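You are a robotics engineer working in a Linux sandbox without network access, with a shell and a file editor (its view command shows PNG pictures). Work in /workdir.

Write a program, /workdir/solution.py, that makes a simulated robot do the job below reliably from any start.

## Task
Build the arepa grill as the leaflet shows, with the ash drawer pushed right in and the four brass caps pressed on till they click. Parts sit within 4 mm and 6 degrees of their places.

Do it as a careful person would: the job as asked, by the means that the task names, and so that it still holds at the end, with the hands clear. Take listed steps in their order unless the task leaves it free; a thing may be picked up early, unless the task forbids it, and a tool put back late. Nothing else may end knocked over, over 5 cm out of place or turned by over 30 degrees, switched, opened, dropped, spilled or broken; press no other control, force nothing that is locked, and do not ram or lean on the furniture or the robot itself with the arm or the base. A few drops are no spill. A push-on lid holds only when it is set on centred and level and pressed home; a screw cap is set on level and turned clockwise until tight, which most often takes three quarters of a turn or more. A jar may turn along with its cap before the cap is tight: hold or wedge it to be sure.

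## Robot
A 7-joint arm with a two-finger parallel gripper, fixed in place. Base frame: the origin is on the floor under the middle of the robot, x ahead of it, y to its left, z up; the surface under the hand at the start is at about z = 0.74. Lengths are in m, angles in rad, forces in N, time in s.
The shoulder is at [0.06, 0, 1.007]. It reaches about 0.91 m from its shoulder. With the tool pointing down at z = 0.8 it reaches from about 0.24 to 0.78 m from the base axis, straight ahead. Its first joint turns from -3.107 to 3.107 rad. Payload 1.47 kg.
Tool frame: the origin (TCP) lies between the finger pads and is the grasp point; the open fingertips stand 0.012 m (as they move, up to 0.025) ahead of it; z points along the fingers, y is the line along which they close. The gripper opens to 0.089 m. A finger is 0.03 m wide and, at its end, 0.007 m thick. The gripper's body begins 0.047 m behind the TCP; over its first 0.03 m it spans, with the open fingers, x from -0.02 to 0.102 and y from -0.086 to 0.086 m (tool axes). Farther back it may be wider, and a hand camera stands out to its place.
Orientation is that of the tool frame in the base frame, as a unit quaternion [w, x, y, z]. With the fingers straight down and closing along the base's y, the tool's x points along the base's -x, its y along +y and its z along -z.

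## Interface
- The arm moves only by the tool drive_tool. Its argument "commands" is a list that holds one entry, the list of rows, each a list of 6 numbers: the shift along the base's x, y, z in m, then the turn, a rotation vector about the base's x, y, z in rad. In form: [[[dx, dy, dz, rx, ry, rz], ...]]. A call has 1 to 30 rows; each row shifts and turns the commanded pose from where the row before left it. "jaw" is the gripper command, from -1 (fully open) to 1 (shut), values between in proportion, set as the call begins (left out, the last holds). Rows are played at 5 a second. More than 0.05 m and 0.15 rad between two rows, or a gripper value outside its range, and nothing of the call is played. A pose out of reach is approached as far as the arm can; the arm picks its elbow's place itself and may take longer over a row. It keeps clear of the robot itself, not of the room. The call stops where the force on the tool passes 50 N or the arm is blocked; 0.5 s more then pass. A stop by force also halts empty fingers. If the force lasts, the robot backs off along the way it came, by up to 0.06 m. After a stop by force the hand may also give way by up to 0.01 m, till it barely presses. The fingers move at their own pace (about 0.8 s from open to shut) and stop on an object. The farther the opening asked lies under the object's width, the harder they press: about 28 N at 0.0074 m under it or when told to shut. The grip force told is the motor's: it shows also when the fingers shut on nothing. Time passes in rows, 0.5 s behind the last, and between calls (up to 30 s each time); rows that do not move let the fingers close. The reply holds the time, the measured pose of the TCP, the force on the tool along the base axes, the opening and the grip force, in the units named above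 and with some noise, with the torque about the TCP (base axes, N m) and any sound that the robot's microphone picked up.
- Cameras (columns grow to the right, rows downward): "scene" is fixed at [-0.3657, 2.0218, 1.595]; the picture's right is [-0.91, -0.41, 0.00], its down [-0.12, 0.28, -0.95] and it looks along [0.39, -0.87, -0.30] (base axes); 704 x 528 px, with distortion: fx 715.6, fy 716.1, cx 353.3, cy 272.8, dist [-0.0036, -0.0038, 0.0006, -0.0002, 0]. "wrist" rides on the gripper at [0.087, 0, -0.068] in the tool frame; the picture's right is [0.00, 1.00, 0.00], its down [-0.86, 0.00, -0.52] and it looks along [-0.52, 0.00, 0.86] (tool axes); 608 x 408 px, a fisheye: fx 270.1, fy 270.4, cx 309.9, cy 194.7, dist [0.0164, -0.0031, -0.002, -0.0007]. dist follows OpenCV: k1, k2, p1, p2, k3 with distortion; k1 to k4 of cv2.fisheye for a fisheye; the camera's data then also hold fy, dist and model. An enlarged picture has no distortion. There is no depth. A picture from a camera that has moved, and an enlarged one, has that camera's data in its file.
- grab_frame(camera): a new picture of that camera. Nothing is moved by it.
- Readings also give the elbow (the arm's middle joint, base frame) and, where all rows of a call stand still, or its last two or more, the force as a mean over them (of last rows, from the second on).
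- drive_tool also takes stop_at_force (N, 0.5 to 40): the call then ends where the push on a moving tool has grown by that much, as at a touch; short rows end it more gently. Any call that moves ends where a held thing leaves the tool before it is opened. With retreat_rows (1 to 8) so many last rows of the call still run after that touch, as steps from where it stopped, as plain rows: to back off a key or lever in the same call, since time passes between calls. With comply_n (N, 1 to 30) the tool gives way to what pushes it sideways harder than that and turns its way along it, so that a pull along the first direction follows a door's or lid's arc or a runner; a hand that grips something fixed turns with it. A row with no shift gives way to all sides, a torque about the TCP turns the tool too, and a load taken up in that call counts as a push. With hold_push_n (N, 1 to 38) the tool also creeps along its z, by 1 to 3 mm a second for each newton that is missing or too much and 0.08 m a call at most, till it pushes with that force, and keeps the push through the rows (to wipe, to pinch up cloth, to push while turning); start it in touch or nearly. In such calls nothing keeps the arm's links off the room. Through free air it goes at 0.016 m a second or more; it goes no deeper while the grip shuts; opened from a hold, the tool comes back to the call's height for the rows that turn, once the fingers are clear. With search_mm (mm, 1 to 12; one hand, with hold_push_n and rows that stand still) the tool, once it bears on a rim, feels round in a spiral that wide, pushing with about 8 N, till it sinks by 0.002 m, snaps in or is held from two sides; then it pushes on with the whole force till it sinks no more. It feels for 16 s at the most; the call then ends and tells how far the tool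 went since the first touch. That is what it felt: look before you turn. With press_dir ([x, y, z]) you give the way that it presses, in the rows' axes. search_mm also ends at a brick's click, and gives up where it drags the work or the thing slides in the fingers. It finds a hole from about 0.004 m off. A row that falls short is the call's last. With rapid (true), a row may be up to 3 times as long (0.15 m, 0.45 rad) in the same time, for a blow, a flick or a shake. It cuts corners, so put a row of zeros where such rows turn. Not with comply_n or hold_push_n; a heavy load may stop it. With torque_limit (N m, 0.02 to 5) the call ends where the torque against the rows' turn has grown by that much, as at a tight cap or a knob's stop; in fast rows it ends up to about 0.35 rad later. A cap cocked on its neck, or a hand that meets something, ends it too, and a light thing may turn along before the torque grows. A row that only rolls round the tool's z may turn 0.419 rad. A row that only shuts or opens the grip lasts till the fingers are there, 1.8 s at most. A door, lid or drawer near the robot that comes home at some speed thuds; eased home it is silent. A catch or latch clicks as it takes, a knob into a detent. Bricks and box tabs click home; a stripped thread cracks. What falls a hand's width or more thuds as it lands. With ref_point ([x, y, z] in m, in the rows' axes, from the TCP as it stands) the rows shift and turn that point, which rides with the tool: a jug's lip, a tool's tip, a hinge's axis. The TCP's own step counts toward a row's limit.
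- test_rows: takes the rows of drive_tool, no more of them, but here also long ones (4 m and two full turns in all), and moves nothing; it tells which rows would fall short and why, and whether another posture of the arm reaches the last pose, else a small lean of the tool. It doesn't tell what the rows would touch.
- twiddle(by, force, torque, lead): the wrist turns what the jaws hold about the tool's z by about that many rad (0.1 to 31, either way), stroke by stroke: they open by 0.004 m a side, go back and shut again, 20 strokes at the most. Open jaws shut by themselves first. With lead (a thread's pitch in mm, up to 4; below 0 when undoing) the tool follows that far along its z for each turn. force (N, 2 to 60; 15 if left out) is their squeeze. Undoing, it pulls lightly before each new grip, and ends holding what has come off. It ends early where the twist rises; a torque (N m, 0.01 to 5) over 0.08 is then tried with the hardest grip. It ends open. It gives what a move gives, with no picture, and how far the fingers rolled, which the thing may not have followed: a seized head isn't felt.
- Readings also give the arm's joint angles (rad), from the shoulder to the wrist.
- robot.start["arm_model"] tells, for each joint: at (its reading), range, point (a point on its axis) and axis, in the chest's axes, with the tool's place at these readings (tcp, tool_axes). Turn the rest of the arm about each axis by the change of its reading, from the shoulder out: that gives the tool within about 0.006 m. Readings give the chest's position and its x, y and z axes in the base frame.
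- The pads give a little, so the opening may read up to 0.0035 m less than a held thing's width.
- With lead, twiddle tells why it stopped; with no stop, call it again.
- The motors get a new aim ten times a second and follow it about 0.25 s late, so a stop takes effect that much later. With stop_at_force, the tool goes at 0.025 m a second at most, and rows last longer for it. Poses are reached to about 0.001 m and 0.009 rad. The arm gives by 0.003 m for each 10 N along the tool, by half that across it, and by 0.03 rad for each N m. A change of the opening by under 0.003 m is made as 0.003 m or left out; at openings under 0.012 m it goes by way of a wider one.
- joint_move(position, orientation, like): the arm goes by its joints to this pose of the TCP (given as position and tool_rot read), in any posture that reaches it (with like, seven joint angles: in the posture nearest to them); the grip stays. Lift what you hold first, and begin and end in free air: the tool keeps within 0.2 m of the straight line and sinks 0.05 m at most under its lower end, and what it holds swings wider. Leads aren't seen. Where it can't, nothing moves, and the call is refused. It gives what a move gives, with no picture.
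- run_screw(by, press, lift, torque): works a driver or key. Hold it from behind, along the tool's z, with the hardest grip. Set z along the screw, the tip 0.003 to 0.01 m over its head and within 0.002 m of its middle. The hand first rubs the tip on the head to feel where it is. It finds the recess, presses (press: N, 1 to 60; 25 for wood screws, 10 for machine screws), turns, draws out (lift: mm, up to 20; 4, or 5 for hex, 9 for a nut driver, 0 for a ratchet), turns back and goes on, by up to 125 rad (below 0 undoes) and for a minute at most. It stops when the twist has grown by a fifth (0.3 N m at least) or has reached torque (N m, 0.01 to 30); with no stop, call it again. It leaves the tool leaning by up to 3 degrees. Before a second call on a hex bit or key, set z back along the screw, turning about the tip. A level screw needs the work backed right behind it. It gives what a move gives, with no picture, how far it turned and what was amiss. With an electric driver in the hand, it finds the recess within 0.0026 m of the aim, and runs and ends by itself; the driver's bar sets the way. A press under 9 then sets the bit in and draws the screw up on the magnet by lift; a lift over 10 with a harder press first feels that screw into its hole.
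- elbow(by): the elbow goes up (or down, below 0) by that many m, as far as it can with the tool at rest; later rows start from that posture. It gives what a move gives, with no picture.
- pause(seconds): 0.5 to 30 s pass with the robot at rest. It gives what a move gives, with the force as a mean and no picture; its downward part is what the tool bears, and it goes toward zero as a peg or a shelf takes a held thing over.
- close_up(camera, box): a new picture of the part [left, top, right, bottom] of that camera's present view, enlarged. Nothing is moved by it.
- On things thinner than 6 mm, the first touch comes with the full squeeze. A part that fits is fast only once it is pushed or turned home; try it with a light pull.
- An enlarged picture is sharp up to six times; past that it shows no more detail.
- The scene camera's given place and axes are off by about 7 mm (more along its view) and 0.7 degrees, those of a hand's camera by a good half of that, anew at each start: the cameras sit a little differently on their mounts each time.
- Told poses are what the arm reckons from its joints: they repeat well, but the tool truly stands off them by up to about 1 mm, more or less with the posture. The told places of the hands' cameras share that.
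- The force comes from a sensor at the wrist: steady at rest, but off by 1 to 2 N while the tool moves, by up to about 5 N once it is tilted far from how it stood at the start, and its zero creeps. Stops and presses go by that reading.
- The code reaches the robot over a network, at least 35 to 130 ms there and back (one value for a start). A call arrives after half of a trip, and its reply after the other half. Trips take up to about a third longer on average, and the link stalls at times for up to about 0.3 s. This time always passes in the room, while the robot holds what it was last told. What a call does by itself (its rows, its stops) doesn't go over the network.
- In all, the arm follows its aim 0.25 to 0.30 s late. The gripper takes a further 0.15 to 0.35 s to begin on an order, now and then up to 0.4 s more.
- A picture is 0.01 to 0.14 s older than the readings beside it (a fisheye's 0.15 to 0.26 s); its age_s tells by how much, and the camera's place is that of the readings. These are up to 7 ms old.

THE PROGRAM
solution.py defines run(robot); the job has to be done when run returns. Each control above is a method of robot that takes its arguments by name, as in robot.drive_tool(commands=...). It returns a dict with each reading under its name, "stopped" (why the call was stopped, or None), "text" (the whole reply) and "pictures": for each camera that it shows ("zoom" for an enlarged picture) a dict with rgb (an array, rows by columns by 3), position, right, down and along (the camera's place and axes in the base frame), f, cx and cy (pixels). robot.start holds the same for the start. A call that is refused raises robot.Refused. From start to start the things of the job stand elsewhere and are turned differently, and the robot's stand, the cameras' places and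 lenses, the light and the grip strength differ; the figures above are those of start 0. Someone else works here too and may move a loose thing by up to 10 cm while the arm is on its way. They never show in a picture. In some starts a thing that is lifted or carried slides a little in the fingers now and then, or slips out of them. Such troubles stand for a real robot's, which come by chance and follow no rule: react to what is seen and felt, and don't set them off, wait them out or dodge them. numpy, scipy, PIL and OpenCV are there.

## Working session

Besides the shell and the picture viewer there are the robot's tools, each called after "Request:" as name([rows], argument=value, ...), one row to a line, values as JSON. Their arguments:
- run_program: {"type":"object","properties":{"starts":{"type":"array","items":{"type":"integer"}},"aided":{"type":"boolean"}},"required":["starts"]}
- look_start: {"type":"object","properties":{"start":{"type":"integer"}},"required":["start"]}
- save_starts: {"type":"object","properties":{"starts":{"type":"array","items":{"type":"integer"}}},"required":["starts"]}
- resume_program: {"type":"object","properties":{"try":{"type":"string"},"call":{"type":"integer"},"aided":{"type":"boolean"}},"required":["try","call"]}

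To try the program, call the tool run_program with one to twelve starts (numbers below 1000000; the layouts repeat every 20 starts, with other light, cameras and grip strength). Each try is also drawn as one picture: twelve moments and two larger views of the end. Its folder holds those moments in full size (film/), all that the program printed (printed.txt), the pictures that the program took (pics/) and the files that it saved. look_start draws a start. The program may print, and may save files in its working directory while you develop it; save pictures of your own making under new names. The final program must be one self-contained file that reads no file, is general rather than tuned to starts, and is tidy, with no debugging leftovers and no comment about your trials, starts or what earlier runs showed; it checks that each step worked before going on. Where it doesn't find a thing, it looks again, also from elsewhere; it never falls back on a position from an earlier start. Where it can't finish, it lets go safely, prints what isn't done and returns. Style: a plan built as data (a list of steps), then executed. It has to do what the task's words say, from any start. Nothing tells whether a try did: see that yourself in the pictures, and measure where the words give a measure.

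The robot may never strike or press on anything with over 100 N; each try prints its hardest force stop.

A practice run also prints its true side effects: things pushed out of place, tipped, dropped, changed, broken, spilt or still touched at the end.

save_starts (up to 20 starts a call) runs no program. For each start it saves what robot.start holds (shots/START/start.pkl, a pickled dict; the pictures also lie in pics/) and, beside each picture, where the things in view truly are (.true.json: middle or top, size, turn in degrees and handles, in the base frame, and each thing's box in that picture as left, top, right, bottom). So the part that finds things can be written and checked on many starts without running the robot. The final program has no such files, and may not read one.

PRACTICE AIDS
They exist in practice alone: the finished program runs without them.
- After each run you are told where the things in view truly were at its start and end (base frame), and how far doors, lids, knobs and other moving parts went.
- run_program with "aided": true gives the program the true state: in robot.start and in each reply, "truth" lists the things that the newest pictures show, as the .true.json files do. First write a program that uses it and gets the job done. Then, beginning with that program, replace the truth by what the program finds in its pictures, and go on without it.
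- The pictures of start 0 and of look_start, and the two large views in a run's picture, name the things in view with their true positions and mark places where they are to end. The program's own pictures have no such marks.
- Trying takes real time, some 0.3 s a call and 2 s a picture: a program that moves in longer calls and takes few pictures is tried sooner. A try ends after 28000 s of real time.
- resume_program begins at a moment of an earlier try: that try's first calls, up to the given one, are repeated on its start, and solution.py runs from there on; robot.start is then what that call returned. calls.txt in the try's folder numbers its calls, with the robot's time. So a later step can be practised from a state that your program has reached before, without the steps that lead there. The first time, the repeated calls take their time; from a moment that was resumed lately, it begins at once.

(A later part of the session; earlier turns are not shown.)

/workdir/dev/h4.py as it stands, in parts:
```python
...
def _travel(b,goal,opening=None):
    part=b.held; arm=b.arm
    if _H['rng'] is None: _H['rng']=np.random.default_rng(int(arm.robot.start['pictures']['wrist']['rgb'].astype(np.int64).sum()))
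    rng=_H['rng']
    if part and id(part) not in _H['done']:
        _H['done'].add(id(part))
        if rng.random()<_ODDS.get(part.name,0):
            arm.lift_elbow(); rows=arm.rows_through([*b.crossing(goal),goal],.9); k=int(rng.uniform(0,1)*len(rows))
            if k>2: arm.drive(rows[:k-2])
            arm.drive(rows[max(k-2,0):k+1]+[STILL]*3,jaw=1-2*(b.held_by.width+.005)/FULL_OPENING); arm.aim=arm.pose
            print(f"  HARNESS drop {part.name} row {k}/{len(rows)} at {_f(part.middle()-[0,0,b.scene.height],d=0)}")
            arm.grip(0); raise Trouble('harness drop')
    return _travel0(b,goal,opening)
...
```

Request:
run_program(starts=[60,61,63,65,66,69,71,73,74,75,78,79], aided=true)

```text
start 60: the program ran to its end; ended at 1266 s after 606 calls; force stops 0; side effects: none; picture: runs/017_start60/film.png
truly, at the start (base frame, m): grill base middle [0.522, 0.043, 0.757], turned -161.0 degrees; grooved corner post middle [0.435, 0.39, 0.813], turned -90.0 degrees; grooved corner post middle [0.435, 0.336, 0.813], turned -90.0 degrees; grooved corner post middle [0.435, 0.282, 0.813], turned -90.0 degrees; grooved corner post middle [0.435, 0.228, 0.813], turned -90.0 degrees; notched side panel middle [0.689, 0.315, 0.797], turned -90.0 degrees; ledged end panel middle [0.584, 0.315, 0.797], turned -90.0 degrees; notched side panel middle [0.639, 0.315, 0.797], turned -90.0 degrees; ledged end panel middle [0.531, 0.315, 0.797], turned -90.0 degrees; ash drawer middle [0.724, -0.5, 0.749], turned 17.0 degrees; charcoal grate middle [0.643, -0.213, 0.762], turned 1.0 degrees; grill bar middle [0.399, -0.368, 0.765], turned 0.0 degrees; grill bar middle [0.427, -0.368, 0.765], turned 0.0 degrees; grill bar middle [0.453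, -0.368, 0.765], turned 0.0 degrees; grill bar middle [0.481, -0.368, 0.765], turned 0.0 degrees; grill bar middle [0.509, -0.368, 0.765], turned 0.0 degrees
truly, at the end (base frame, m): grill base middle [0.575, 0.015, 0.757], turned -109.0 degrees; grooved corner post middle [0.475, -0.061, 0.815], turned 161.0 degrees; grooved corner post middle [0.543, 0.137, 0.815], turned -109.0 degrees; grooved corner post middle [0.608, -0.106, 0.815], turned -109.0 degrees; grooved corner post middle [0.676, 0.092, 0.816], turned -109.0 degrees; notched side panel middle [0.509, 0.038, 0.821], turned -109.0 degrees; ledged end panel middle [0.542, -0.084, 0.821], turned 161.0 degrees; notched side panel middle [0.642, -0.008, 0.821], turned -109.0 degrees; ledged end panel middle [0.61, 0.115, 0.821], turned 161.0 degrees; ash drawer middle [0.56, 0.02, 0.761], turned -109.0 degrees; charcoal grate middle [0.576, 0.015, 0.828], turned 71.0 degrees; grill bar middle [0.601, 0.085, 0.863], turned 71.0 degrees; grill bar middle [0.591, 0.058, 0.863], turned 71.0 degrees; grill bar middle [0.581, 0.029, 0.863], turned 71.0 degrees; grill bar middle [0.571, 0.001, 0.863], turned 71.0 degrees; grill bar middle [0.562, -0.027, 0.863], turned -109.0 degrees
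                                                                                                                                                                                                                                                                                                                                                                                                                                                                                                                                                                                                                                                                                                                                                                                                                                                                                                                                                                                                                                                                                                                                                                                                                                                                                                                                                                                                                                                                                                                                                                                                                                                                                                                                                                                                                                                                                                                                                                                                                                                                                                                                                                                                                                                                                                                                                                                                                                                                                                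                                                              END c606 t1266 cpu243 real2474 rss504

start 61: the program ran to its end; ended at 664 s after 317 calls; force stops 0; side effects: none; picture: runs/017_start61/film.png
truly, at the start (base frame, m): grill base middle [0.617, -0.081, 0.757], turned 103.0 degrees; grooved corner post middle [0.485, 0.29, 0.813], turned -90.0 degrees; grooved corner post middle [0.485, 0.236, 0.813], turned -90.0 degrees; grooved corner post middle [0.485, 0.182, 0.813], turned -90.0 degrees; grooved corner post middle [0.485, 0.128, 0.813], turned -90.0 degrees; notched side panel middle [0.739, 0.215, 0.797], turned -90.0 degrees; ledged end panel middle [0.634, 0.215, 0.797], turned -90.0 degrees; notched side panel middle [0.689, 0.215, 0.797], turned -90.0 degrees; ledged end panel middle [0.581, 0.215, 0.797], turned -90.0 degrees; ash drawer middle [0.747, -0.527, 0.749], turned 50.0 degrees; charcoal grate middle [0.691, -0.304, 0.762], turned 0.0 degrees; grill bar middle [0.449, -0.468, 0.765], turned 0.0 degrees; grill bar middle [0.477, -0.468, 0.765], turned 0.0 degrees; grill bar middle [0.503, -0.468, 0.765], turned 0.0 degrees; grill bar middle [0.531, -0.468, 0.765], turned 0.0 degrees; grill bar middle [0.559, -0.468, 0.765], turned 0.0 degrees
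truly, at the end (base frame, m): grill base middle [0.545, -0.073, 0.757], turned -42.0 degrees; grooved corner post middle [0.518, 0.17, 0.761], turned -88.0 degrees; grooved corner post middle [0.42, -0.054, 0.815], turned -132.0 degrees; grooved corner post middle [0.67, -0.091, 0.815], turned -132.0 degrees; grooved corner post middle [0.514, 0.05, 0.815], turned 138.0 degrees; notched side panel middle [0.739, 0.215, 0.797], turned -90.0 degrees; ledged end panel middle [0.634, 0.215, 0.797], turned -90.0 degrees; notched side panel middle [0.689, 0.215, 0.797], turned -90.0 degrees; ledged end panel middle [0.582, 0.216, 0.797], turned -90.0 degrees; ash drawer middle [0.747, -0.527, 0.749], turned 50.0 degrees; charcoal grate middle [0.711, -0.309, 0.762], turned 30.0 degrees; grill bar middle [0.449, -0.468, 0.765], turned 0.0 degrees; grill bar middle [0.477, -0.468, 0.765], turned 0.0 degrees; grill bar middle [0.503, -0.468, 0.765], turned 0.0 degrees; grill bar middle [0.531, -0.468, 0.765], turned 0.0 degrees; grill bar middle [0.559, -0.468, 0.765], turned 0.0 degrees
                                                                                                                                                                                                                                                                                                                                                                                                                                                                                                                                                                                                                                                                                                                                                                                                                                                                                                                                                                                                                                                                                                                                                                                                                                                                                                                                                   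                                                                                                                                                                                                                                                                                                                                                                                                                                                                                                                                                                                                                                                                                                                                                                                                                                                                                                                                                                                                                                                                                                                                                                                                            END c317 t664 cpu205 real1419 rss445

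start 63: the program ran to its end; ended at 1172 s after 498 calls; force stops 0; side effects: none; picture: runs/017_start63/film.png
truly, at the start (base frame, m): grill base middle [0.566, -0.021, 0.757], turned -153.0 degrees; grooved corner post middle [0.435, 0.34, 0.813], turned -90.0 degrees; grooved corner post middle [0.435, 0.286, 0.813], turned -90.0 degrees; grooved corner post middle [0.435, 0.232, 0.813], turned -90.0 degrees; grooved corner post middle [0.435, 0.178, 0.813], turned -90.0 degrees; notched side panel middle [0.689, 0.265, 0.797], turned -90.0 degrees; ledged end panel middle [0.584, 0.265, 0.797], turned -90.0 degrees; notched side panel middle [0.639, 0.265, 0.797], turned -90.0 degrees; ledged end panel middle [0.531, 0.265, 0.797], turned -90.0 degrees; ash drawer middle [0.804, -0.43, 0.749], turned -100.0 degrees; charcoal grate middle [0.637, -0.248, 0.762], turned -8.0 degrees; grill bar middle [0.399, -0.418, 0.765], turned 0.0 degrees; grill bar middle [0.427, -0.418, 0.765], turned 0.0 degrees; grill bar middle [0.453, -0.418, 0.765], turned 0.0 degrees; grill bar middle [0.481, -0.418, 0.765], turned 0.0 degrees; grill bar middle [0.509, -0.418, 0.765], turned 0.0 degrees
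truly, at the end (base frame, m): grill base middle [0.574, -0.024, 0.757], turned -71.0 degrees; grooved corner post middle [0.435, 0.34, 0.813], turned -90.0 degrees; grooved corner post middle [0.435, 0.286, 0.813], turned -90.0 degrees; grooved corner post middle [0.435, 0.232, 0.813], turned -90.0 degrees; grooved corner post middle [0.464, 0.126, 0.801], turned -86.0 degrees; notched side panel middle [0.689, 0.265, 0.797], turned -90.0 degrees; ledged end panel middle [0.584, 0.265, 0.797], turned -90.0 degrees; notched side panel middle [0.639, 0.265, 0.797], turned -90.0 degrees; ledged end panel middle [0.531, 0.265, 0.797], turned -90.0 degrees; ash drawer middle [0.804, -0.43, 0.749], turned -100.0 degrees; charcoal grate middle [0.671, -0.251, 0.762], turned 21.0 degrees; grill bar middle [0.399, -0.418, 0.765], turned 0.0 degrees; grill bar middle [0.427, -0.418, 0.765], turned 0.0 degrees; grill bar middle [0.453, -0.418, 0.765], turned 0.0 degrees; grill bar middle [0.481, -0.418, 0.765], turned 0.0 degrees; grill bar middle [0.509, -0.418, 0.765], turned 0.0 degrees
                                                                                                                                                                                                                                                                                                                                                                                                                                                                                                                                                                                                                                                                                                                                                                                                                                                                                                                                                                                                                                                                                                                                                                                                                                                                                                                                                   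                                                                                                                                                                                                                                                                                                                                                                                                                                                                                                                                                                                                                                                                                                                                                                                                                                                                                                                                                                                                                                                                                                                                                                                                           END c498 t1172 cpu410 real2208 rss481

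start 65: the program ran to its end; ended at 1647 s after 771 calls; force stops 0; side effects: none; picture: runs/017_start65/film.png
truly, at the start (base frame, m): grill base middle [0.517, -0.074, 0.757], turned 179.0 degrees; grooved corner post middle [0.385, 0.29, 0.813], turned -90.0 degrees; grooved corner post middle [0.385, 0.236, 0.813], turned -90.0 degrees; grooved corner post middle [0.385, 0.182, 0.813], turned -90.0 degrees; grooved corner post middle [0.385, 0.128, 0.813], turned -90.0 degrees; notched side panel middle [0.639, 0.215, 0.797], turned -90.0 degrees; ledged end panel middle [0.534, 0.215, 0.797], turned -90.0 degrees; notched side panel middle [0.589, 0.215, 0.797], turned -90.0 degrees; ledged end panel middle [0.481, 0.215, 0.797], turned -90.0 degrees; ash drawer middle [0.745, -0.493, 0.749], turned 128.0 degrees; charcoal grate middle [0.59, -0.277, 0.762], turned -18.0 degrees; grill bar middle [0.349, -0.468, 0.765], turned 0.0 degrees; grill bar middle [0.377, -0.468, 0.765], turned 0.0 degrees; grill bar middle [0.403, -0.468, 0.765], turned 0.0 degrees; grill bar middle [0.431, -0.468, 0.765], turned 0.0 degrees; grill bar middle [0.459, -0.468, 0.765], turned 0.0 degrees
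truly, at the end (base frame, m): grill base middle [0.565, -0.078, 0.757], turned -78.0 degrees; grooved corner post middle [0.52, -0.196, 0.815], turned -77.0 degrees; grooved corner post middle [0.475, 0.009, 0.815], turned -78.0 degrees; grooved corner post middle [0.657, -0.166, 0.816], turned -78.0 degrees; grooved corner post middle [0.611, 0.04, 0.816], turned 12.0 degrees; notched side panel middle [0.497, -0.093, 0.821], turned 102.0 degrees; ledged end panel middle [0.589, -0.181, 0.821], turned -167.0 degrees; notched side panel middle [0.634, -0.062, 0.821], turned 102.0 degrees; ledged end panel middle [0.544, 0.025, 0.821], turned -167.0 degrees; ash drawer middle [0.55, -0.081, 0.761], turned -78.0 degrees; charcoal grate middle [0.568, -0.078, 0.828], turned 103.0 degrees; grill bar middle [0.551, -0.005, 0.863], turned 102.0 degrees; grill bar middle [0.557, -0.034, 0.863], turned 103.0 degrees; grill bar middle [0.563, -0.063, 0.863], turned 103.0 degrees; grill bar middle [0.57, -0.093, 0.863], turned 102.0 degrees; grill bar middle [0.576, -0.122, 0.863], turned 102.0 degrees
                                                                                                                                                                                                                                                                                                                                                                                                                                                                                                                                                                                                                                                                                                                                                                                                                                                                                                                                                                                                                                                                                                                                                                                                                                                                                                                                     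                                                                                                                                                                                                                                                                                                                                                                                                                                                                                                                                                                                                                                                                                                                                                                                                                                                                                                                                                                                                                                                                                                                                                                                                                         END c771 t1647 cpu307 real3092 rss507

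start 66: the program ran to its end; ended at 1041 s after 483 calls; force stops 0; side effects: none; picture: runs/017_start66/film.png
truly, at the start (base frame, m): grill base middle [0.387, 0.029, 0.757], turned -88.0 degrees; grooved corner post middle [0.385, 0.39, 0.813], turned -90.0 degrees; grooved corner post middle [0.385, 0.336, 0.813], turned -90.0 degrees; grooved corner post middle [0.385, 0.282, 0.813], turned -90.0 degrees; grooved corner post middle [0.385, 0.228, 0.813], turned -90.0 degrees; notched side panel middle [0.639, 0.315, 0.797], turned -90.0 degrees; ledged end panel middle [0.534, 0.315, 0.797], turned -90.0 degrees; notched side panel middle [0.589, 0.315, 0.797], turned -90.0 degrees; ledged end panel middle [0.481, 0.315, 0.797], turned -90.0 degrees; ash drawer middle [0.633, -0.408, 0.749], turned -5.0 degrees; charcoal grate middle [0.623, -0.084, 0.762], turned -84.0 degrees; grill bar middle [0.349, -0.368, 0.765], turned 0.0 degrees; grill bar middle [0.377, -0.368, 0.765], turned 0.0 degrees; grill bar middle [0.403, -0.368, 0.765], turned 0.0 degrees; grill bar middle [0.431, -0.368, 0.765], turned 0.0 degrees; grill bar middle [0.459, -0.368, 0.765], turned 0.0 degrees
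truly, at the end (base frame, m): grill base middle [0.447, 0.032, 0.757], turned -27.0 degrees; grooved corner post middle [0.385, 0.39, 0.813], turned -90.0 degrees; grooved corner post middle [0.427, 0.129, 0.813], turned -161.0 degrees; grooved corner post middle [0.573, 0.046, 0.815], turned -117.0 degrees; grooved corner post middle [0.386, 0.142, 0.815], turned -27.0 degrees; notched side panel middle [0.639, 0.315, 0.797], turned -90.0 degrees; ledged end panel middle [0.534, 0.315, 0.797], turned -90.0 degrees; notched side panel middle [0.589, 0.315, 0.797], turned -90.0 degrees; ledged end panel middle [0.481, 0.315, 0.797], turned -90.0 degrees; ash drawer middle [0.633, -0.408, 0.749], turned -5.0 degrees; charcoal grate middle [0.632, -0.174, 0.762], turned -104.0 degrees; grill bar middle [0.349, -0.368, 0.765], turned 0.0 degrees; grill bar middle [0.377, -0.368, 0.765], turned 0.0 degrees; grill bar middle [0.403, -0.368, 0.765], turned 0.0 degrees; grill bar middle [0.431, -0.368, 0.765], turned 0.0 degrees; grill bar middle [0.459, -0.368, 0.765], turned 0.0 degrees
                                                                                                                                                                                                                                                                                                                                                                                                                                                                                                                                                                                                                                                                                                                                                                                                                                                                                                                                                                                                                                                                                                                                                                                                                                                                                                                                                 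                                                                                                                                                                                                                                                                                                                                                                                                                                                                                                                                                                                                                                                                                                                                                                                                                                                                                                                                                                                                                                                                                                                                                                                                             END c483 t1040 cpu266 real1961 rss480

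start 69: the program ran to its end; ended at 1219 s after 565 calls; force stops 0; side effects: none; picture: runs/017_start69/film.png
truly, at the start (base frame, m): grill base middle [0.641, 0.012, 0.757], turned 14.0 degrees; grooved corner post middle [0.485, 0.39, 0.813], turned -90.0 degrees; grooved corner post middle [0.485, 0.336, 0.813], turned -90.0 degrees; grooved corner post middle [0.485, 0.282, 0.813], turned -90.0 degrees; grooved corner post middle [0.485, 0.228, 0.813], turned -90.0 degrees; notched side panel middle [0.739, 0.315, 0.797], turned -90.0 degrees; ledged end panel middle [0.634, 0.315, 0.797], turned -90.0 degrees; notched side panel middle [0.689, 0.315, 0.797], turned -90.0 degrees; ledged end panel middle [0.581, 0.315, 0.797], turned -90.0 degrees; ash drawer middle [0.803, -0.429, 0.749], turned 119.0 degrees; charcoal grate middle [0.672, -0.207, 0.762], turned 1.0 degrees; grill bar middle [0.449, -0.368, 0.765], turned 0.0 degrees; grill bar middle [0.477, -0.368, 0.765], turned 0.0 degrees; grill bar middle [0.503, -0.368, 0.765], turned 0.0 degrees; grill bar middle [0.531, -0.368, 0.765], turned 0.0 degrees; grill bar middle [0.559, -0.368, 0.765], turned 0.0 degrees
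truly, at the end (base frame, m): grill base middle [0.582, 0.02, 0.757], turned -108.0 degrees; grooved corner post middle [0.482, -0.057, 0.815], turned 71.0 degrees; grooved corner post middle [0.548, 0.142, 0.815], turned -108.0 degrees; grooved corner post middle [0.615, -0.102, 0.815], turned -109.0 degrees; grooved corner post middle [0.682, 0.098, 0.815], turned -108.0 degrees; notched side panel middle [0.515, 0.042, 0.821], turned -108.0 degrees; ledged end panel middle [0.548, -0.079, 0.821], turned 162.0 degrees; notched side panel middle [0.648, -0.002, 0.821], turned -108.0 degrees; ledged end panel middle [0.615, 0.12, 0.821], turned 162.0 degrees; ash drawer middle [0.566, 0.025, 0.761], turned -108.0 degrees; charcoal grate middle [0.582, 0.02, 0.828], turned 72.0 degrees; grill bar middle [0.606, 0.091, 0.863], turned 72.0 degrees; grill bar middle [0.596, 0.063, 0.863], turned 72.0 degrees; grill bar middle [0.587, 0.034, 0.863], turned 72.0 degrees; grill bar middle [0.577, 0.005, 0.863], turned 72.0 degrees; grill bar middle [0.573, -0.047, 0.849], turned 61.0 degrees
                                                                                                                                                                                                                                                                                                                                                                                                                                                                                                                                                                                                                                                                                                                                                                                                                                                                                                                                                                                                                                                                                                                                                                                                                                                                                                                                             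                                                                                                                                                                                                                                                                                                                                                                                                                                                                                                                                                                                                                                                                                                                                                                                                                                                                                                                                                                                                                                                                                                                                                                                                                 END c565 t1219 cpu278 real2383 rss452

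start 71: the program ran to its end; ended at 1694 s after 783 calls; force stops 0; side effects: none; picture: runs/017_start71/film.png
truly, at the start (base frame, m): grill base middle [0.61, 0.035, 0.757], turned 55.0 degrees; grooved corner post middle [0.435, 0.39, 0.813], turned -90.0 degrees; grooved corner post middle [0.435, 0.336, 0.813], turned -90.0 degrees; grooved corner post middle [0.435, 0.282, 0.813], turned -90.0 degrees; grooved corner post middle [0.435, 0.228, 0.813], turned -90.0 degrees; notched side panel middle [0.689, 0.315, 0.797], turned -90.0 degrees; ledged end panel middle [0.584, 0.315, 0.797], turned -90.0 degrees; notched side panel middle [0.639, 0.315, 0.797], turned -90.0 degrees; ledged end panel middle [0.531, 0.315, 0.797], turned -90.0 degrees; ash drawer middle [0.79, -0.434, 0.749], turned 86.0 degrees; charcoal grate middle [0.622, -0.202, 0.762], turned -1.0 degrees; grill bar middle [0.399, -0.368, 0.765], turned 0.0 degrees; grill bar middle [0.427, -0.368, 0.765], turned 0.0 degrees; grill bar middle [0.453, -0.368, 0.765], turned 0.0 degrees; grill bar middle [0.481, -0.368, 0.765], turned 0.0 degrees; grill bar middle [0.509, -0.368, 0.765], turned 0.0 degrees
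truly, at the end (base frame, m): grill base middle [0.556, 0.022, 0.757], turned -38.0 degrees; grooved corner post middle [0.596, -0.098, 0.815], turned 142.0 degrees; grooved corner post middle [0.431, 0.031, 0.815], turned -128.0 degrees; grooved corner post middle [0.682, 0.012, 0.815], turned -128.0 degrees; grooved corner post middle [0.517, 0.142, 0.816], turned 52.0 degrees; notched side panel middle [0.514, -0.034, 0.821], turned 142.0 degrees; ledged end panel middle [0.639, -0.043, 0.821], turned -128.0 degrees; notched side panel middle [0.6, 0.077, 0.821], turned 142.0 degrees; ledged end panel middle [0.474, 0.087, 0.821], turned -128.0 degrees; ash drawer middle [0.546, 0.009, 0.761], turned -38.0 degrees; charcoal grate middle [0.557, 0.021, 0.828], turned 142.0 degrees; grill bar middle [0.497, 0.067, 0.863], turned 142.0 degrees; grill bar middle [0.521, 0.048, 0.863], turned 142.0 degrees; grill bar middle [0.545, 0.031, 0.863], turned 142.0 degrees; grill bar middle [0.568, 0.012, 0.863], turned 142.0 degrees; grill bar middle [0.592, -0.006, 0.863], turned 142.0 degrees
                                                                                                                                                                                                                                                                                                                                                                                                                                                                                                                                                                                                                                                                                                                                                                                                                                                                                                                                                                                                                                                                                                                                                                                                                                                                                                                                          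                                                                                                                                                                                                                                                                                                                                                                                                                                                                                                                                                                                                                                                                                                                                                                                                                                                                                                                                                                                                                                                                                                                                                                                                                    END c783 t1694 cpu334 real3257 rss501

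start 73: the program ran to its end; ended at 1505 s after 712 calls; force stops 0; side effects: none; picture: runs/017_start73/film.png
truly, at the start (base frame, m): grill base middle [0.66, -0.035, 0.757], turned 167.0 degrees; grooved corner post middle [0.535, 0.34, 0.813], turned -90.0 degrees; grooved corner post middle [0.535, 0.286, 0.813], turned -90.0 degrees; grooved corner post middle [0.535, 0.232, 0.813], turned -90.0 degrees; grooved corner post middle [0.535, 0.178, 0.813], turned -90.0 degrees; notched side panel middle [0.789, 0.265, 0.797], turned -90.0 degrees; ledged end panel middle [0.684, 0.265, 0.797], turned -90.0 degrees; notched side panel middle [0.739, 0.265, 0.797], turned -90.0 degrees; ledged end panel middle [0.631, 0.265, 0.797], turned -90.0 degrees; ash drawer middle [0.777, -0.49, 0.749], turned 123.0 degrees; charcoal grate middle [0.727, -0.242, 0.762], turned -1.0 degrees; grill bar middle [0.499, -0.418, 0.765], turned 0.0 degrees; grill bar middle [0.527, -0.418, 0.765], turned 0.0 degrees; grill bar middle [0.553, -0.418, 0.765], turned 0.0 degrees; grill bar middle [0.581, -0.418, 0.765], turned 0.0 degrees; grill bar middle [0.609, -0.418, 0.765], turned 0.0 degrees
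truly, at the end (base frame, m): grill base middle [0.586, -0.036, 0.757], turned -78.0 degrees; grooved corner post middle [0.538, -0.153, 0.815], turned -78.0 degrees; grooved corner post middle [0.496, 0.053, 0.815], turned 102.0 degrees; grooved corner post middle [0.676, -0.124, 0.816], turned 12.0 degrees; grooved corner post middle [0.634, 0.082, 0.816], turned -78.0 degrees; notched side panel middle [0.517, -0.05, 0.821], turned -79.0 degrees; ledged end panel middle [0.608, -0.138, 0.821], turned -168.0 degrees; notched side panel middle [0.655, -0.022, 0.821], turned 102.0 degrees; ledged end panel middle [0.565, 0.068, 0.821], turned -168.0 degrees; ash drawer middle [0.57, -0.039, 0.761], turned -78.0 degrees; charcoal grate middle [0.588, -0.036, 0.828], turned 102.0 degrees; grill bar middle [0.572, 0.038, 0.863], turned 102.0 degrees; grill bar middle [0.579, 0.008, 0.863], turned 102.0 degrees; grill bar middle [0.584, -0.021, 0.863], turned 102.0 degrees; grill bar middle [0.591, -0.05, 0.863], turned 102.0 degrees; grill bar middle [0.597, -0.079, 0.863], turned 102.0 degrees
                                                                                                                                                                                                                                                                                                                                                                                                                                                                                                                                                                                                                                                                                                                                                                                                                                                                                                                                                                                                                                                                                                                                                                                                                                                                                                                                      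                                                                                                                                                                                                                                                                                                                                                                                                                                                                                                                                                                                                                                                                                                                                                                                                                                                                                                                                                                                                                                                                                                                                                                                                                        END c712 t1505 cpu234 real2873 rss509

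start 74: the program ran to its end; ended at 564 s after 278 calls; force stops 0; side effects: none; picture: runs/017_start74/film.png
truly, at the start (base frame, m): grill base middle [0.53, -0.059, 0.757], turned -89.0 degrees; grooved corner post middle [0.385, 0.29, 0.813], turned -90.0 degrees; grooved corner post middle [0.385, 0.236, 0.813], turned -90.0 degrees; grooved corner post middle [0.385, 0.182, 0.813], turned -90.0 degrees; grooved corner post middle [0.385, 0.128, 0.813], turned -90.0 degrees; notched side panel middle [0.639, 0.215, 0.797], turned -90.0 degrees; ledged end panel middle [0.534, 0.215, 0.797], turned -90.0 degrees; notched side panel middle [0.589, 0.215, 0.797], turned -90.0 degrees; ledged end panel middle [0.481, 0.215, 0.797], turned -90.0 degrees; ash drawer middle [0.757, -0.491, 0.749], turned -21.0 degrees; charcoal grate middle [0.571, -0.301, 0.762], turned 7.0 degrees; grill bar middle [0.349, -0.468, 0.765], turned 0.0 degrees; grill bar middle [0.377, -0.468, 0.765], turned 0.0 degrees; grill bar middle [0.403, -0.468, 0.765], turned 0.0 degrees; grill bar middle [0.431, -0.468, 0.765], turned 0.0 degrees; grill bar middle [0.459, -0.468, 0.765], turned 0.0 degrees
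truly, at the end (base frame, m): grill base middle [0.577, -0.086, 0.757], turned -77.0 degrees; grooved corner post middle [0.532, -0.204, 0.815], turned 103.0 degrees; grooved corner post middle [0.486, 0.001, 0.815], turned 103.0 degrees; grooved corner post middle [0.669, -0.173, 0.815], turned -77.0 degrees; grooved corner post middle [0.622, 0.032, 0.815], turned -77.0 degrees; notched side panel middle [0.639, 0.215, 0.797], turned -90.0 degrees; ledged end panel middle [0.534, 0.215, 0.797], turned -90.0 degrees; notched side panel middle [0.589, 0.215, 0.797], turned -90.0 degrees; ledged end panel middle [0.482, 0.215, 0.797], turned -90.0 degrees; ash drawer middle [0.757, -0.491, 0.749], turned -21.0 degrees; charcoal grate middle [0.571, -0.301, 0.762], turned 7.0 degrees; grill bar middle [0.349, -0.468, 0.765], turned 0.0 degrees; grill bar middle [0.377, -0.468, 0.765], turned 0.0 degrees; grill bar middle [0.403, -0.468, 0.765], turned 0.0 degrees; grill bar middle [0.487, -0.468, 0.765], turned 0.0 degrees; brass post cap middle [0.35, 0.01, 0.748], turned -166.0 degrees
                                                                                                                                                                                                                                                                                                                                                                                                                                                                                                                                                                                                                                                                                                                                                                                                                                                                                                                                                                                                                                                                                                                                                                                                                                                                                                                                            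                                                                                                                                                                                                                                                                                                                                                                                                                                                                                                                                                                                                                                                                                                                                                                                                                                                                                                                                                                                                                                                                                                                                                                                                                   END c278 t564 cpu115 real1236 rss451

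start 75: the program ran to its end; ended at 622 s after 306 calls; force stops 0; side effects: none; picture: runs/017_start75/film.png
truly, at the start (base frame, m): grill base middle [0.688, 0.083, 0.757], turned -167.0 degrees; grooved corner post middle [0.535, 0.44, 0.813], turned -90.0 degrees; grooved corner post middle [0.535, 0.386, 0.813], turned -90.0 degrees; grooved corner post middle [0.535, 0.332, 0.813], turned -90.0 degrees; grooved corner post middle [0.535, 0.278, 0.813], turned -90.0 degrees; notched side panel middle [0.789, 0.365, 0.797], turned -90.0 degrees; ledged end panel middle [0.684, 0.365, 0.797], turned -90.0 degrees; notched side panel middle [0.739, 0.365, 0.797], turned -90.0 degrees; ledged end panel middle [0.631, 0.365, 0.797], turned -90.0 degrees; ash drawer middle [0.808, -0.439, 0.749], turned 167.0 degrees; charcoal grate middle [0.735, -0.137, 0.762], turned 14.0 degrees; grill bar middle [0.499, -0.318, 0.765], turned 0.0 degrees; grill bar middle [0.527, -0.318, 0.765], turned 0.0 degrees; grill bar middle [0.553, -0.318, 0.765], turned 0.0 degrees; grill bar middle [0.581, -0.318, 0.765], turned 0.0 degrees; grill bar middle [0.609, -0.318, 0.765], turned 0.0 degrees
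truly, at the end (base frame, m): grill base middle [0.575, 0.075, 0.757], turned -105.0 degrees; grooved corner post middle [0.481, -0.009, 0.815], turned -105.0 degrees; grooved corner post middle [0.535, 0.194, 0.815], turned -105.0 degrees; grooved corner post middle [0.616, -0.044, 0.815], turned -105.0 degrees; grooved corner post middle [0.67, 0.158, 0.815], turned -105.0 degrees; notched side panel middle [0.507, 0.092, 0.821], turned -105.0 degrees; ledged end panel middle [0.684, 0.365, 0.797], turned -90.0 degrees; notched side panel middle [0.643, 0.057, 0.821], turned -105.0 degrees; ledged end panel middle [0.631, 0.365, 0.797], turned -90.0 degrees; charcoal grate middle [0.735, -0.137, 0.762], turned 14.0 degrees; grill bar middle [0.499, -0.318, 0.765], turned 0.0 degrees; grill bar middle [0.527, -0.318, 0.765], turned 0.0 degrees; grill bar middle [0.553, -0.318, 0.765], turned 0.0 degrees; grill bar middle [0.581, -0.318, 0.765], turned 0.0 degrees; grill bar middle [0.609, -0.318, 0.765], turned 0.0 degrees; grill bar middle [0.637, -0.318, 0.765], turned 0.0 degrees
                                                                                                                                                                                                                                                                                                                                                                                                                                                                                                                                                                                                                                                                                                                                                                                                                                                                                                                                                                                                                                                                                                                                                                                                                                                                                                                                              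                                                                                                                                                                                                                                                                                                                                                                                                                                                                                                                                                                                                                                                                                                                                                                                                                                                                                                                                                                                                                                                                                                                                                                                                                 END c306 t622 cpu103 real1320 rss454

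start 78: the program ran to its end; ended at 1678 s after 713 calls; force stops 0; side effects: none; picture: runs/017_start78/film.png
truly, at the start (base frame, m): grill base middle [0.704, -0.039, 0.757], turned 106.0 degrees; grooved corner post middle [0.535, 0.34, 0.813], turned -90.0 degrees; grooved corner post middle [0.535, 0.286, 0.813], turned -90.0 degrees; grooved corner post middle [0.535, 0.232, 0.813], turned -90.0 degrees; grooved corner post middle [0.535, 0.178, 0.813], turned -90.0 degrees; notched side panel middle [0.789, 0.265, 0.797], turned -90.0 degrees; ledged end panel middle [0.684, 0.265, 0.797], turned -90.0 degrees; notched side panel middle [0.739, 0.265, 0.797], turned -90.0 degrees; ledged end panel middle [0.631, 0.265, 0.797], turned -90.0 degrees; ash drawer middle [0.808, -0.428, 0.749], turned -97.0 degrees; charcoal grate middle [0.699, -0.258, 0.762], turned -1.0 degrees; grill bar middle [0.499, -0.418, 0.765], turned 0.0 degrees; grill bar middle [0.527, -0.418, 0.765], turned 0.0 degrees; grill bar middle [0.553, -0.418, 0.765], turned 0.0 degrees; grill bar middle [0.581, -0.418, 0.765], turned 0.0 degrees; grill bar middle [0.609, -0.418, 0.765], turned 0.0 degrees
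truly, at the end (base frame, m): grill base middle [0.594, -0.027, 0.757], turned -114.0 degrees; grooved corner post middle [0.487, -0.094, 0.815], turned -115.0 degrees; grooved corner post middle [0.574, 0.098, 0.815], turned -114.0 degrees; grooved corner post middle [0.615, -0.151, 0.815], turned -114.0 degrees; grooved corner post middle [0.701, 0.04, 0.815], turned -24.0 degrees; notched side panel middle [0.53, 0.002, 0.821], turned -114.0 degrees; ledged end panel middle [0.552, -0.123, 0.821], turned 156.0 degrees; notched side panel middle [0.659, -0.056, 0.821], turned -114.0 degrees; ledged end panel middle [0.638, 0.069, 0.821], turned 155.0 degrees; ash drawer middle [0.579, -0.021, 0.761], turned -114.0 degrees; charcoal grate middle [0.595, -0.028, 0.828], turned 65.0 degrees; grill bar middle [0.626, 0.041, 0.863], turned 66.0 degrees; grill bar middle [0.614, 0.014, 0.863], turned 66.0 degrees; grill bar middle [0.601, -0.014, 0.863], turned 66.0 degrees; grill bar middle [0.576, -0.067, 0.863], turned 66.0 degrees; grill bar middle [0.589, -0.041, 0.863], turned 65.0 degrees
                                                                                                                                                                                                                                                                                                                                                                                                                                                                                                                                                                                                                                                                                                                                                                                                                                                                                                                                                                                                                                                                                                                                                                                                                                                                                                                                      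                                                                                                                                                                                                                                                                                                                                                                                                                                                                                                                                                                                                                                                                                                                                                                                                                                                                                                                                                                                                                                                                                                                                                                                                                        END c713 t1678 cpu441 real3170 rss458

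start 79: the program ran to its end; ended at 451 s after 218 calls; force stops 0; side effects: none; picture: runs/017_start79/film.png
truly, at the start (base frame, m): grill base middle [0.492, 0.022, 0.757], turned -71.0 degrees; grooved corner post middle [0.435, 0.39, 0.813], turned -90.0 degrees; grooved corner post middle [0.435, 0.336, 0.813], turned -90.0 degrees; grooved corner post middle [0.435, 0.282, 0.813], turned -90.0 degrees; grooved corner post middle [0.435, 0.228, 0.813], turned -90.0 degrees; notched side panel middle [0.689, 0.315, 0.797], turned -90.0 degrees; ledged end panel middle [0.584, 0.315, 0.797], turned -90.0 degrees; notched side panel middle [0.639, 0.315, 0.797], turned -90.0 degrees; ledged end panel middle [0.531, 0.315, 0.797], turned -90.0 degrees; ash drawer middle [0.773, -0.402, 0.749], turned 79.0 degrees; charcoal grate middle [0.605, -0.201, 0.762], turned 0.0 degrees; grill bar middle [0.399, -0.368, 0.765], turned 0.0 degrees; grill bar middle [0.427, -0.368, 0.765], turned 0.0 degrees; grill bar middle [0.453, -0.368, 0.765], turned 0.0 degrees; grill bar middle [0.481, -0.368, 0.765], turned 0.0 degrees; grill bar middle [0.509, -0.368, 0.765], turned 0.0 degrees
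truly, at the end (base frame, m): grill base middle [0.584, 0.019, 0.757], turned -105.0 degrees; grooved corner post middle [0.524, 0.4, 0.761], turned -78.0 degrees; grooved corner post middle [0.544, 0.139, 0.815], turned 75.0 degrees; grooved corner post middle [0.624, -0.101, 0.815], turned -105.0 degrees; grooved corner post middle [0.679, 0.102, 0.815], turned -105.0 degrees; notched side panel middle [0.689, 0.315, 0.797], turned -90.0 degrees; ledged end panel middle [0.584, 0.315, 0.797], turned -90.0 degrees; notched side panel middle [0.639, 0.315, 0.797], turned -90.0 degrees; ledged end panel middle [0.532, 0.314, 0.797], turned -90.0 degrees; ash drawer middle [0.773, -0.402, 0.749], turned 79.0 degrees; charcoal grate middle [0.671, -0.23, 0.762], turned 30.0 degrees; grill bar middle [0.399, -0.368, 0.765], turned 0.0 degrees; grill bar middle [0.427, -0.368, 0.765], turned 0.0 degrees; grill bar middle [0.453, -0.368, 0.765], turned 0.0 degrees; grill bar middle [0.481, -0.368, 0.765], turned 0.0 degrees; grill bar middle [0.509, -0.368, 0.765], turned 0.0 degrees
                                                                                                                                                                                                                                                                                                                                                                                                                                                                                                                                                                                                                                                                                                                                                                                                                                                                                                                                                                                                                                                                                                                                                                                                                                                                                                                                                    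                                                                                                                                                                                                                                                                                                                                                                                                                                                                                                                                                                                                                                                                                                                                                                                                                                                                                                                                                                                                                                                                                                                                                                                                            END c218 t450 cpu73 real1017 rss443
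```

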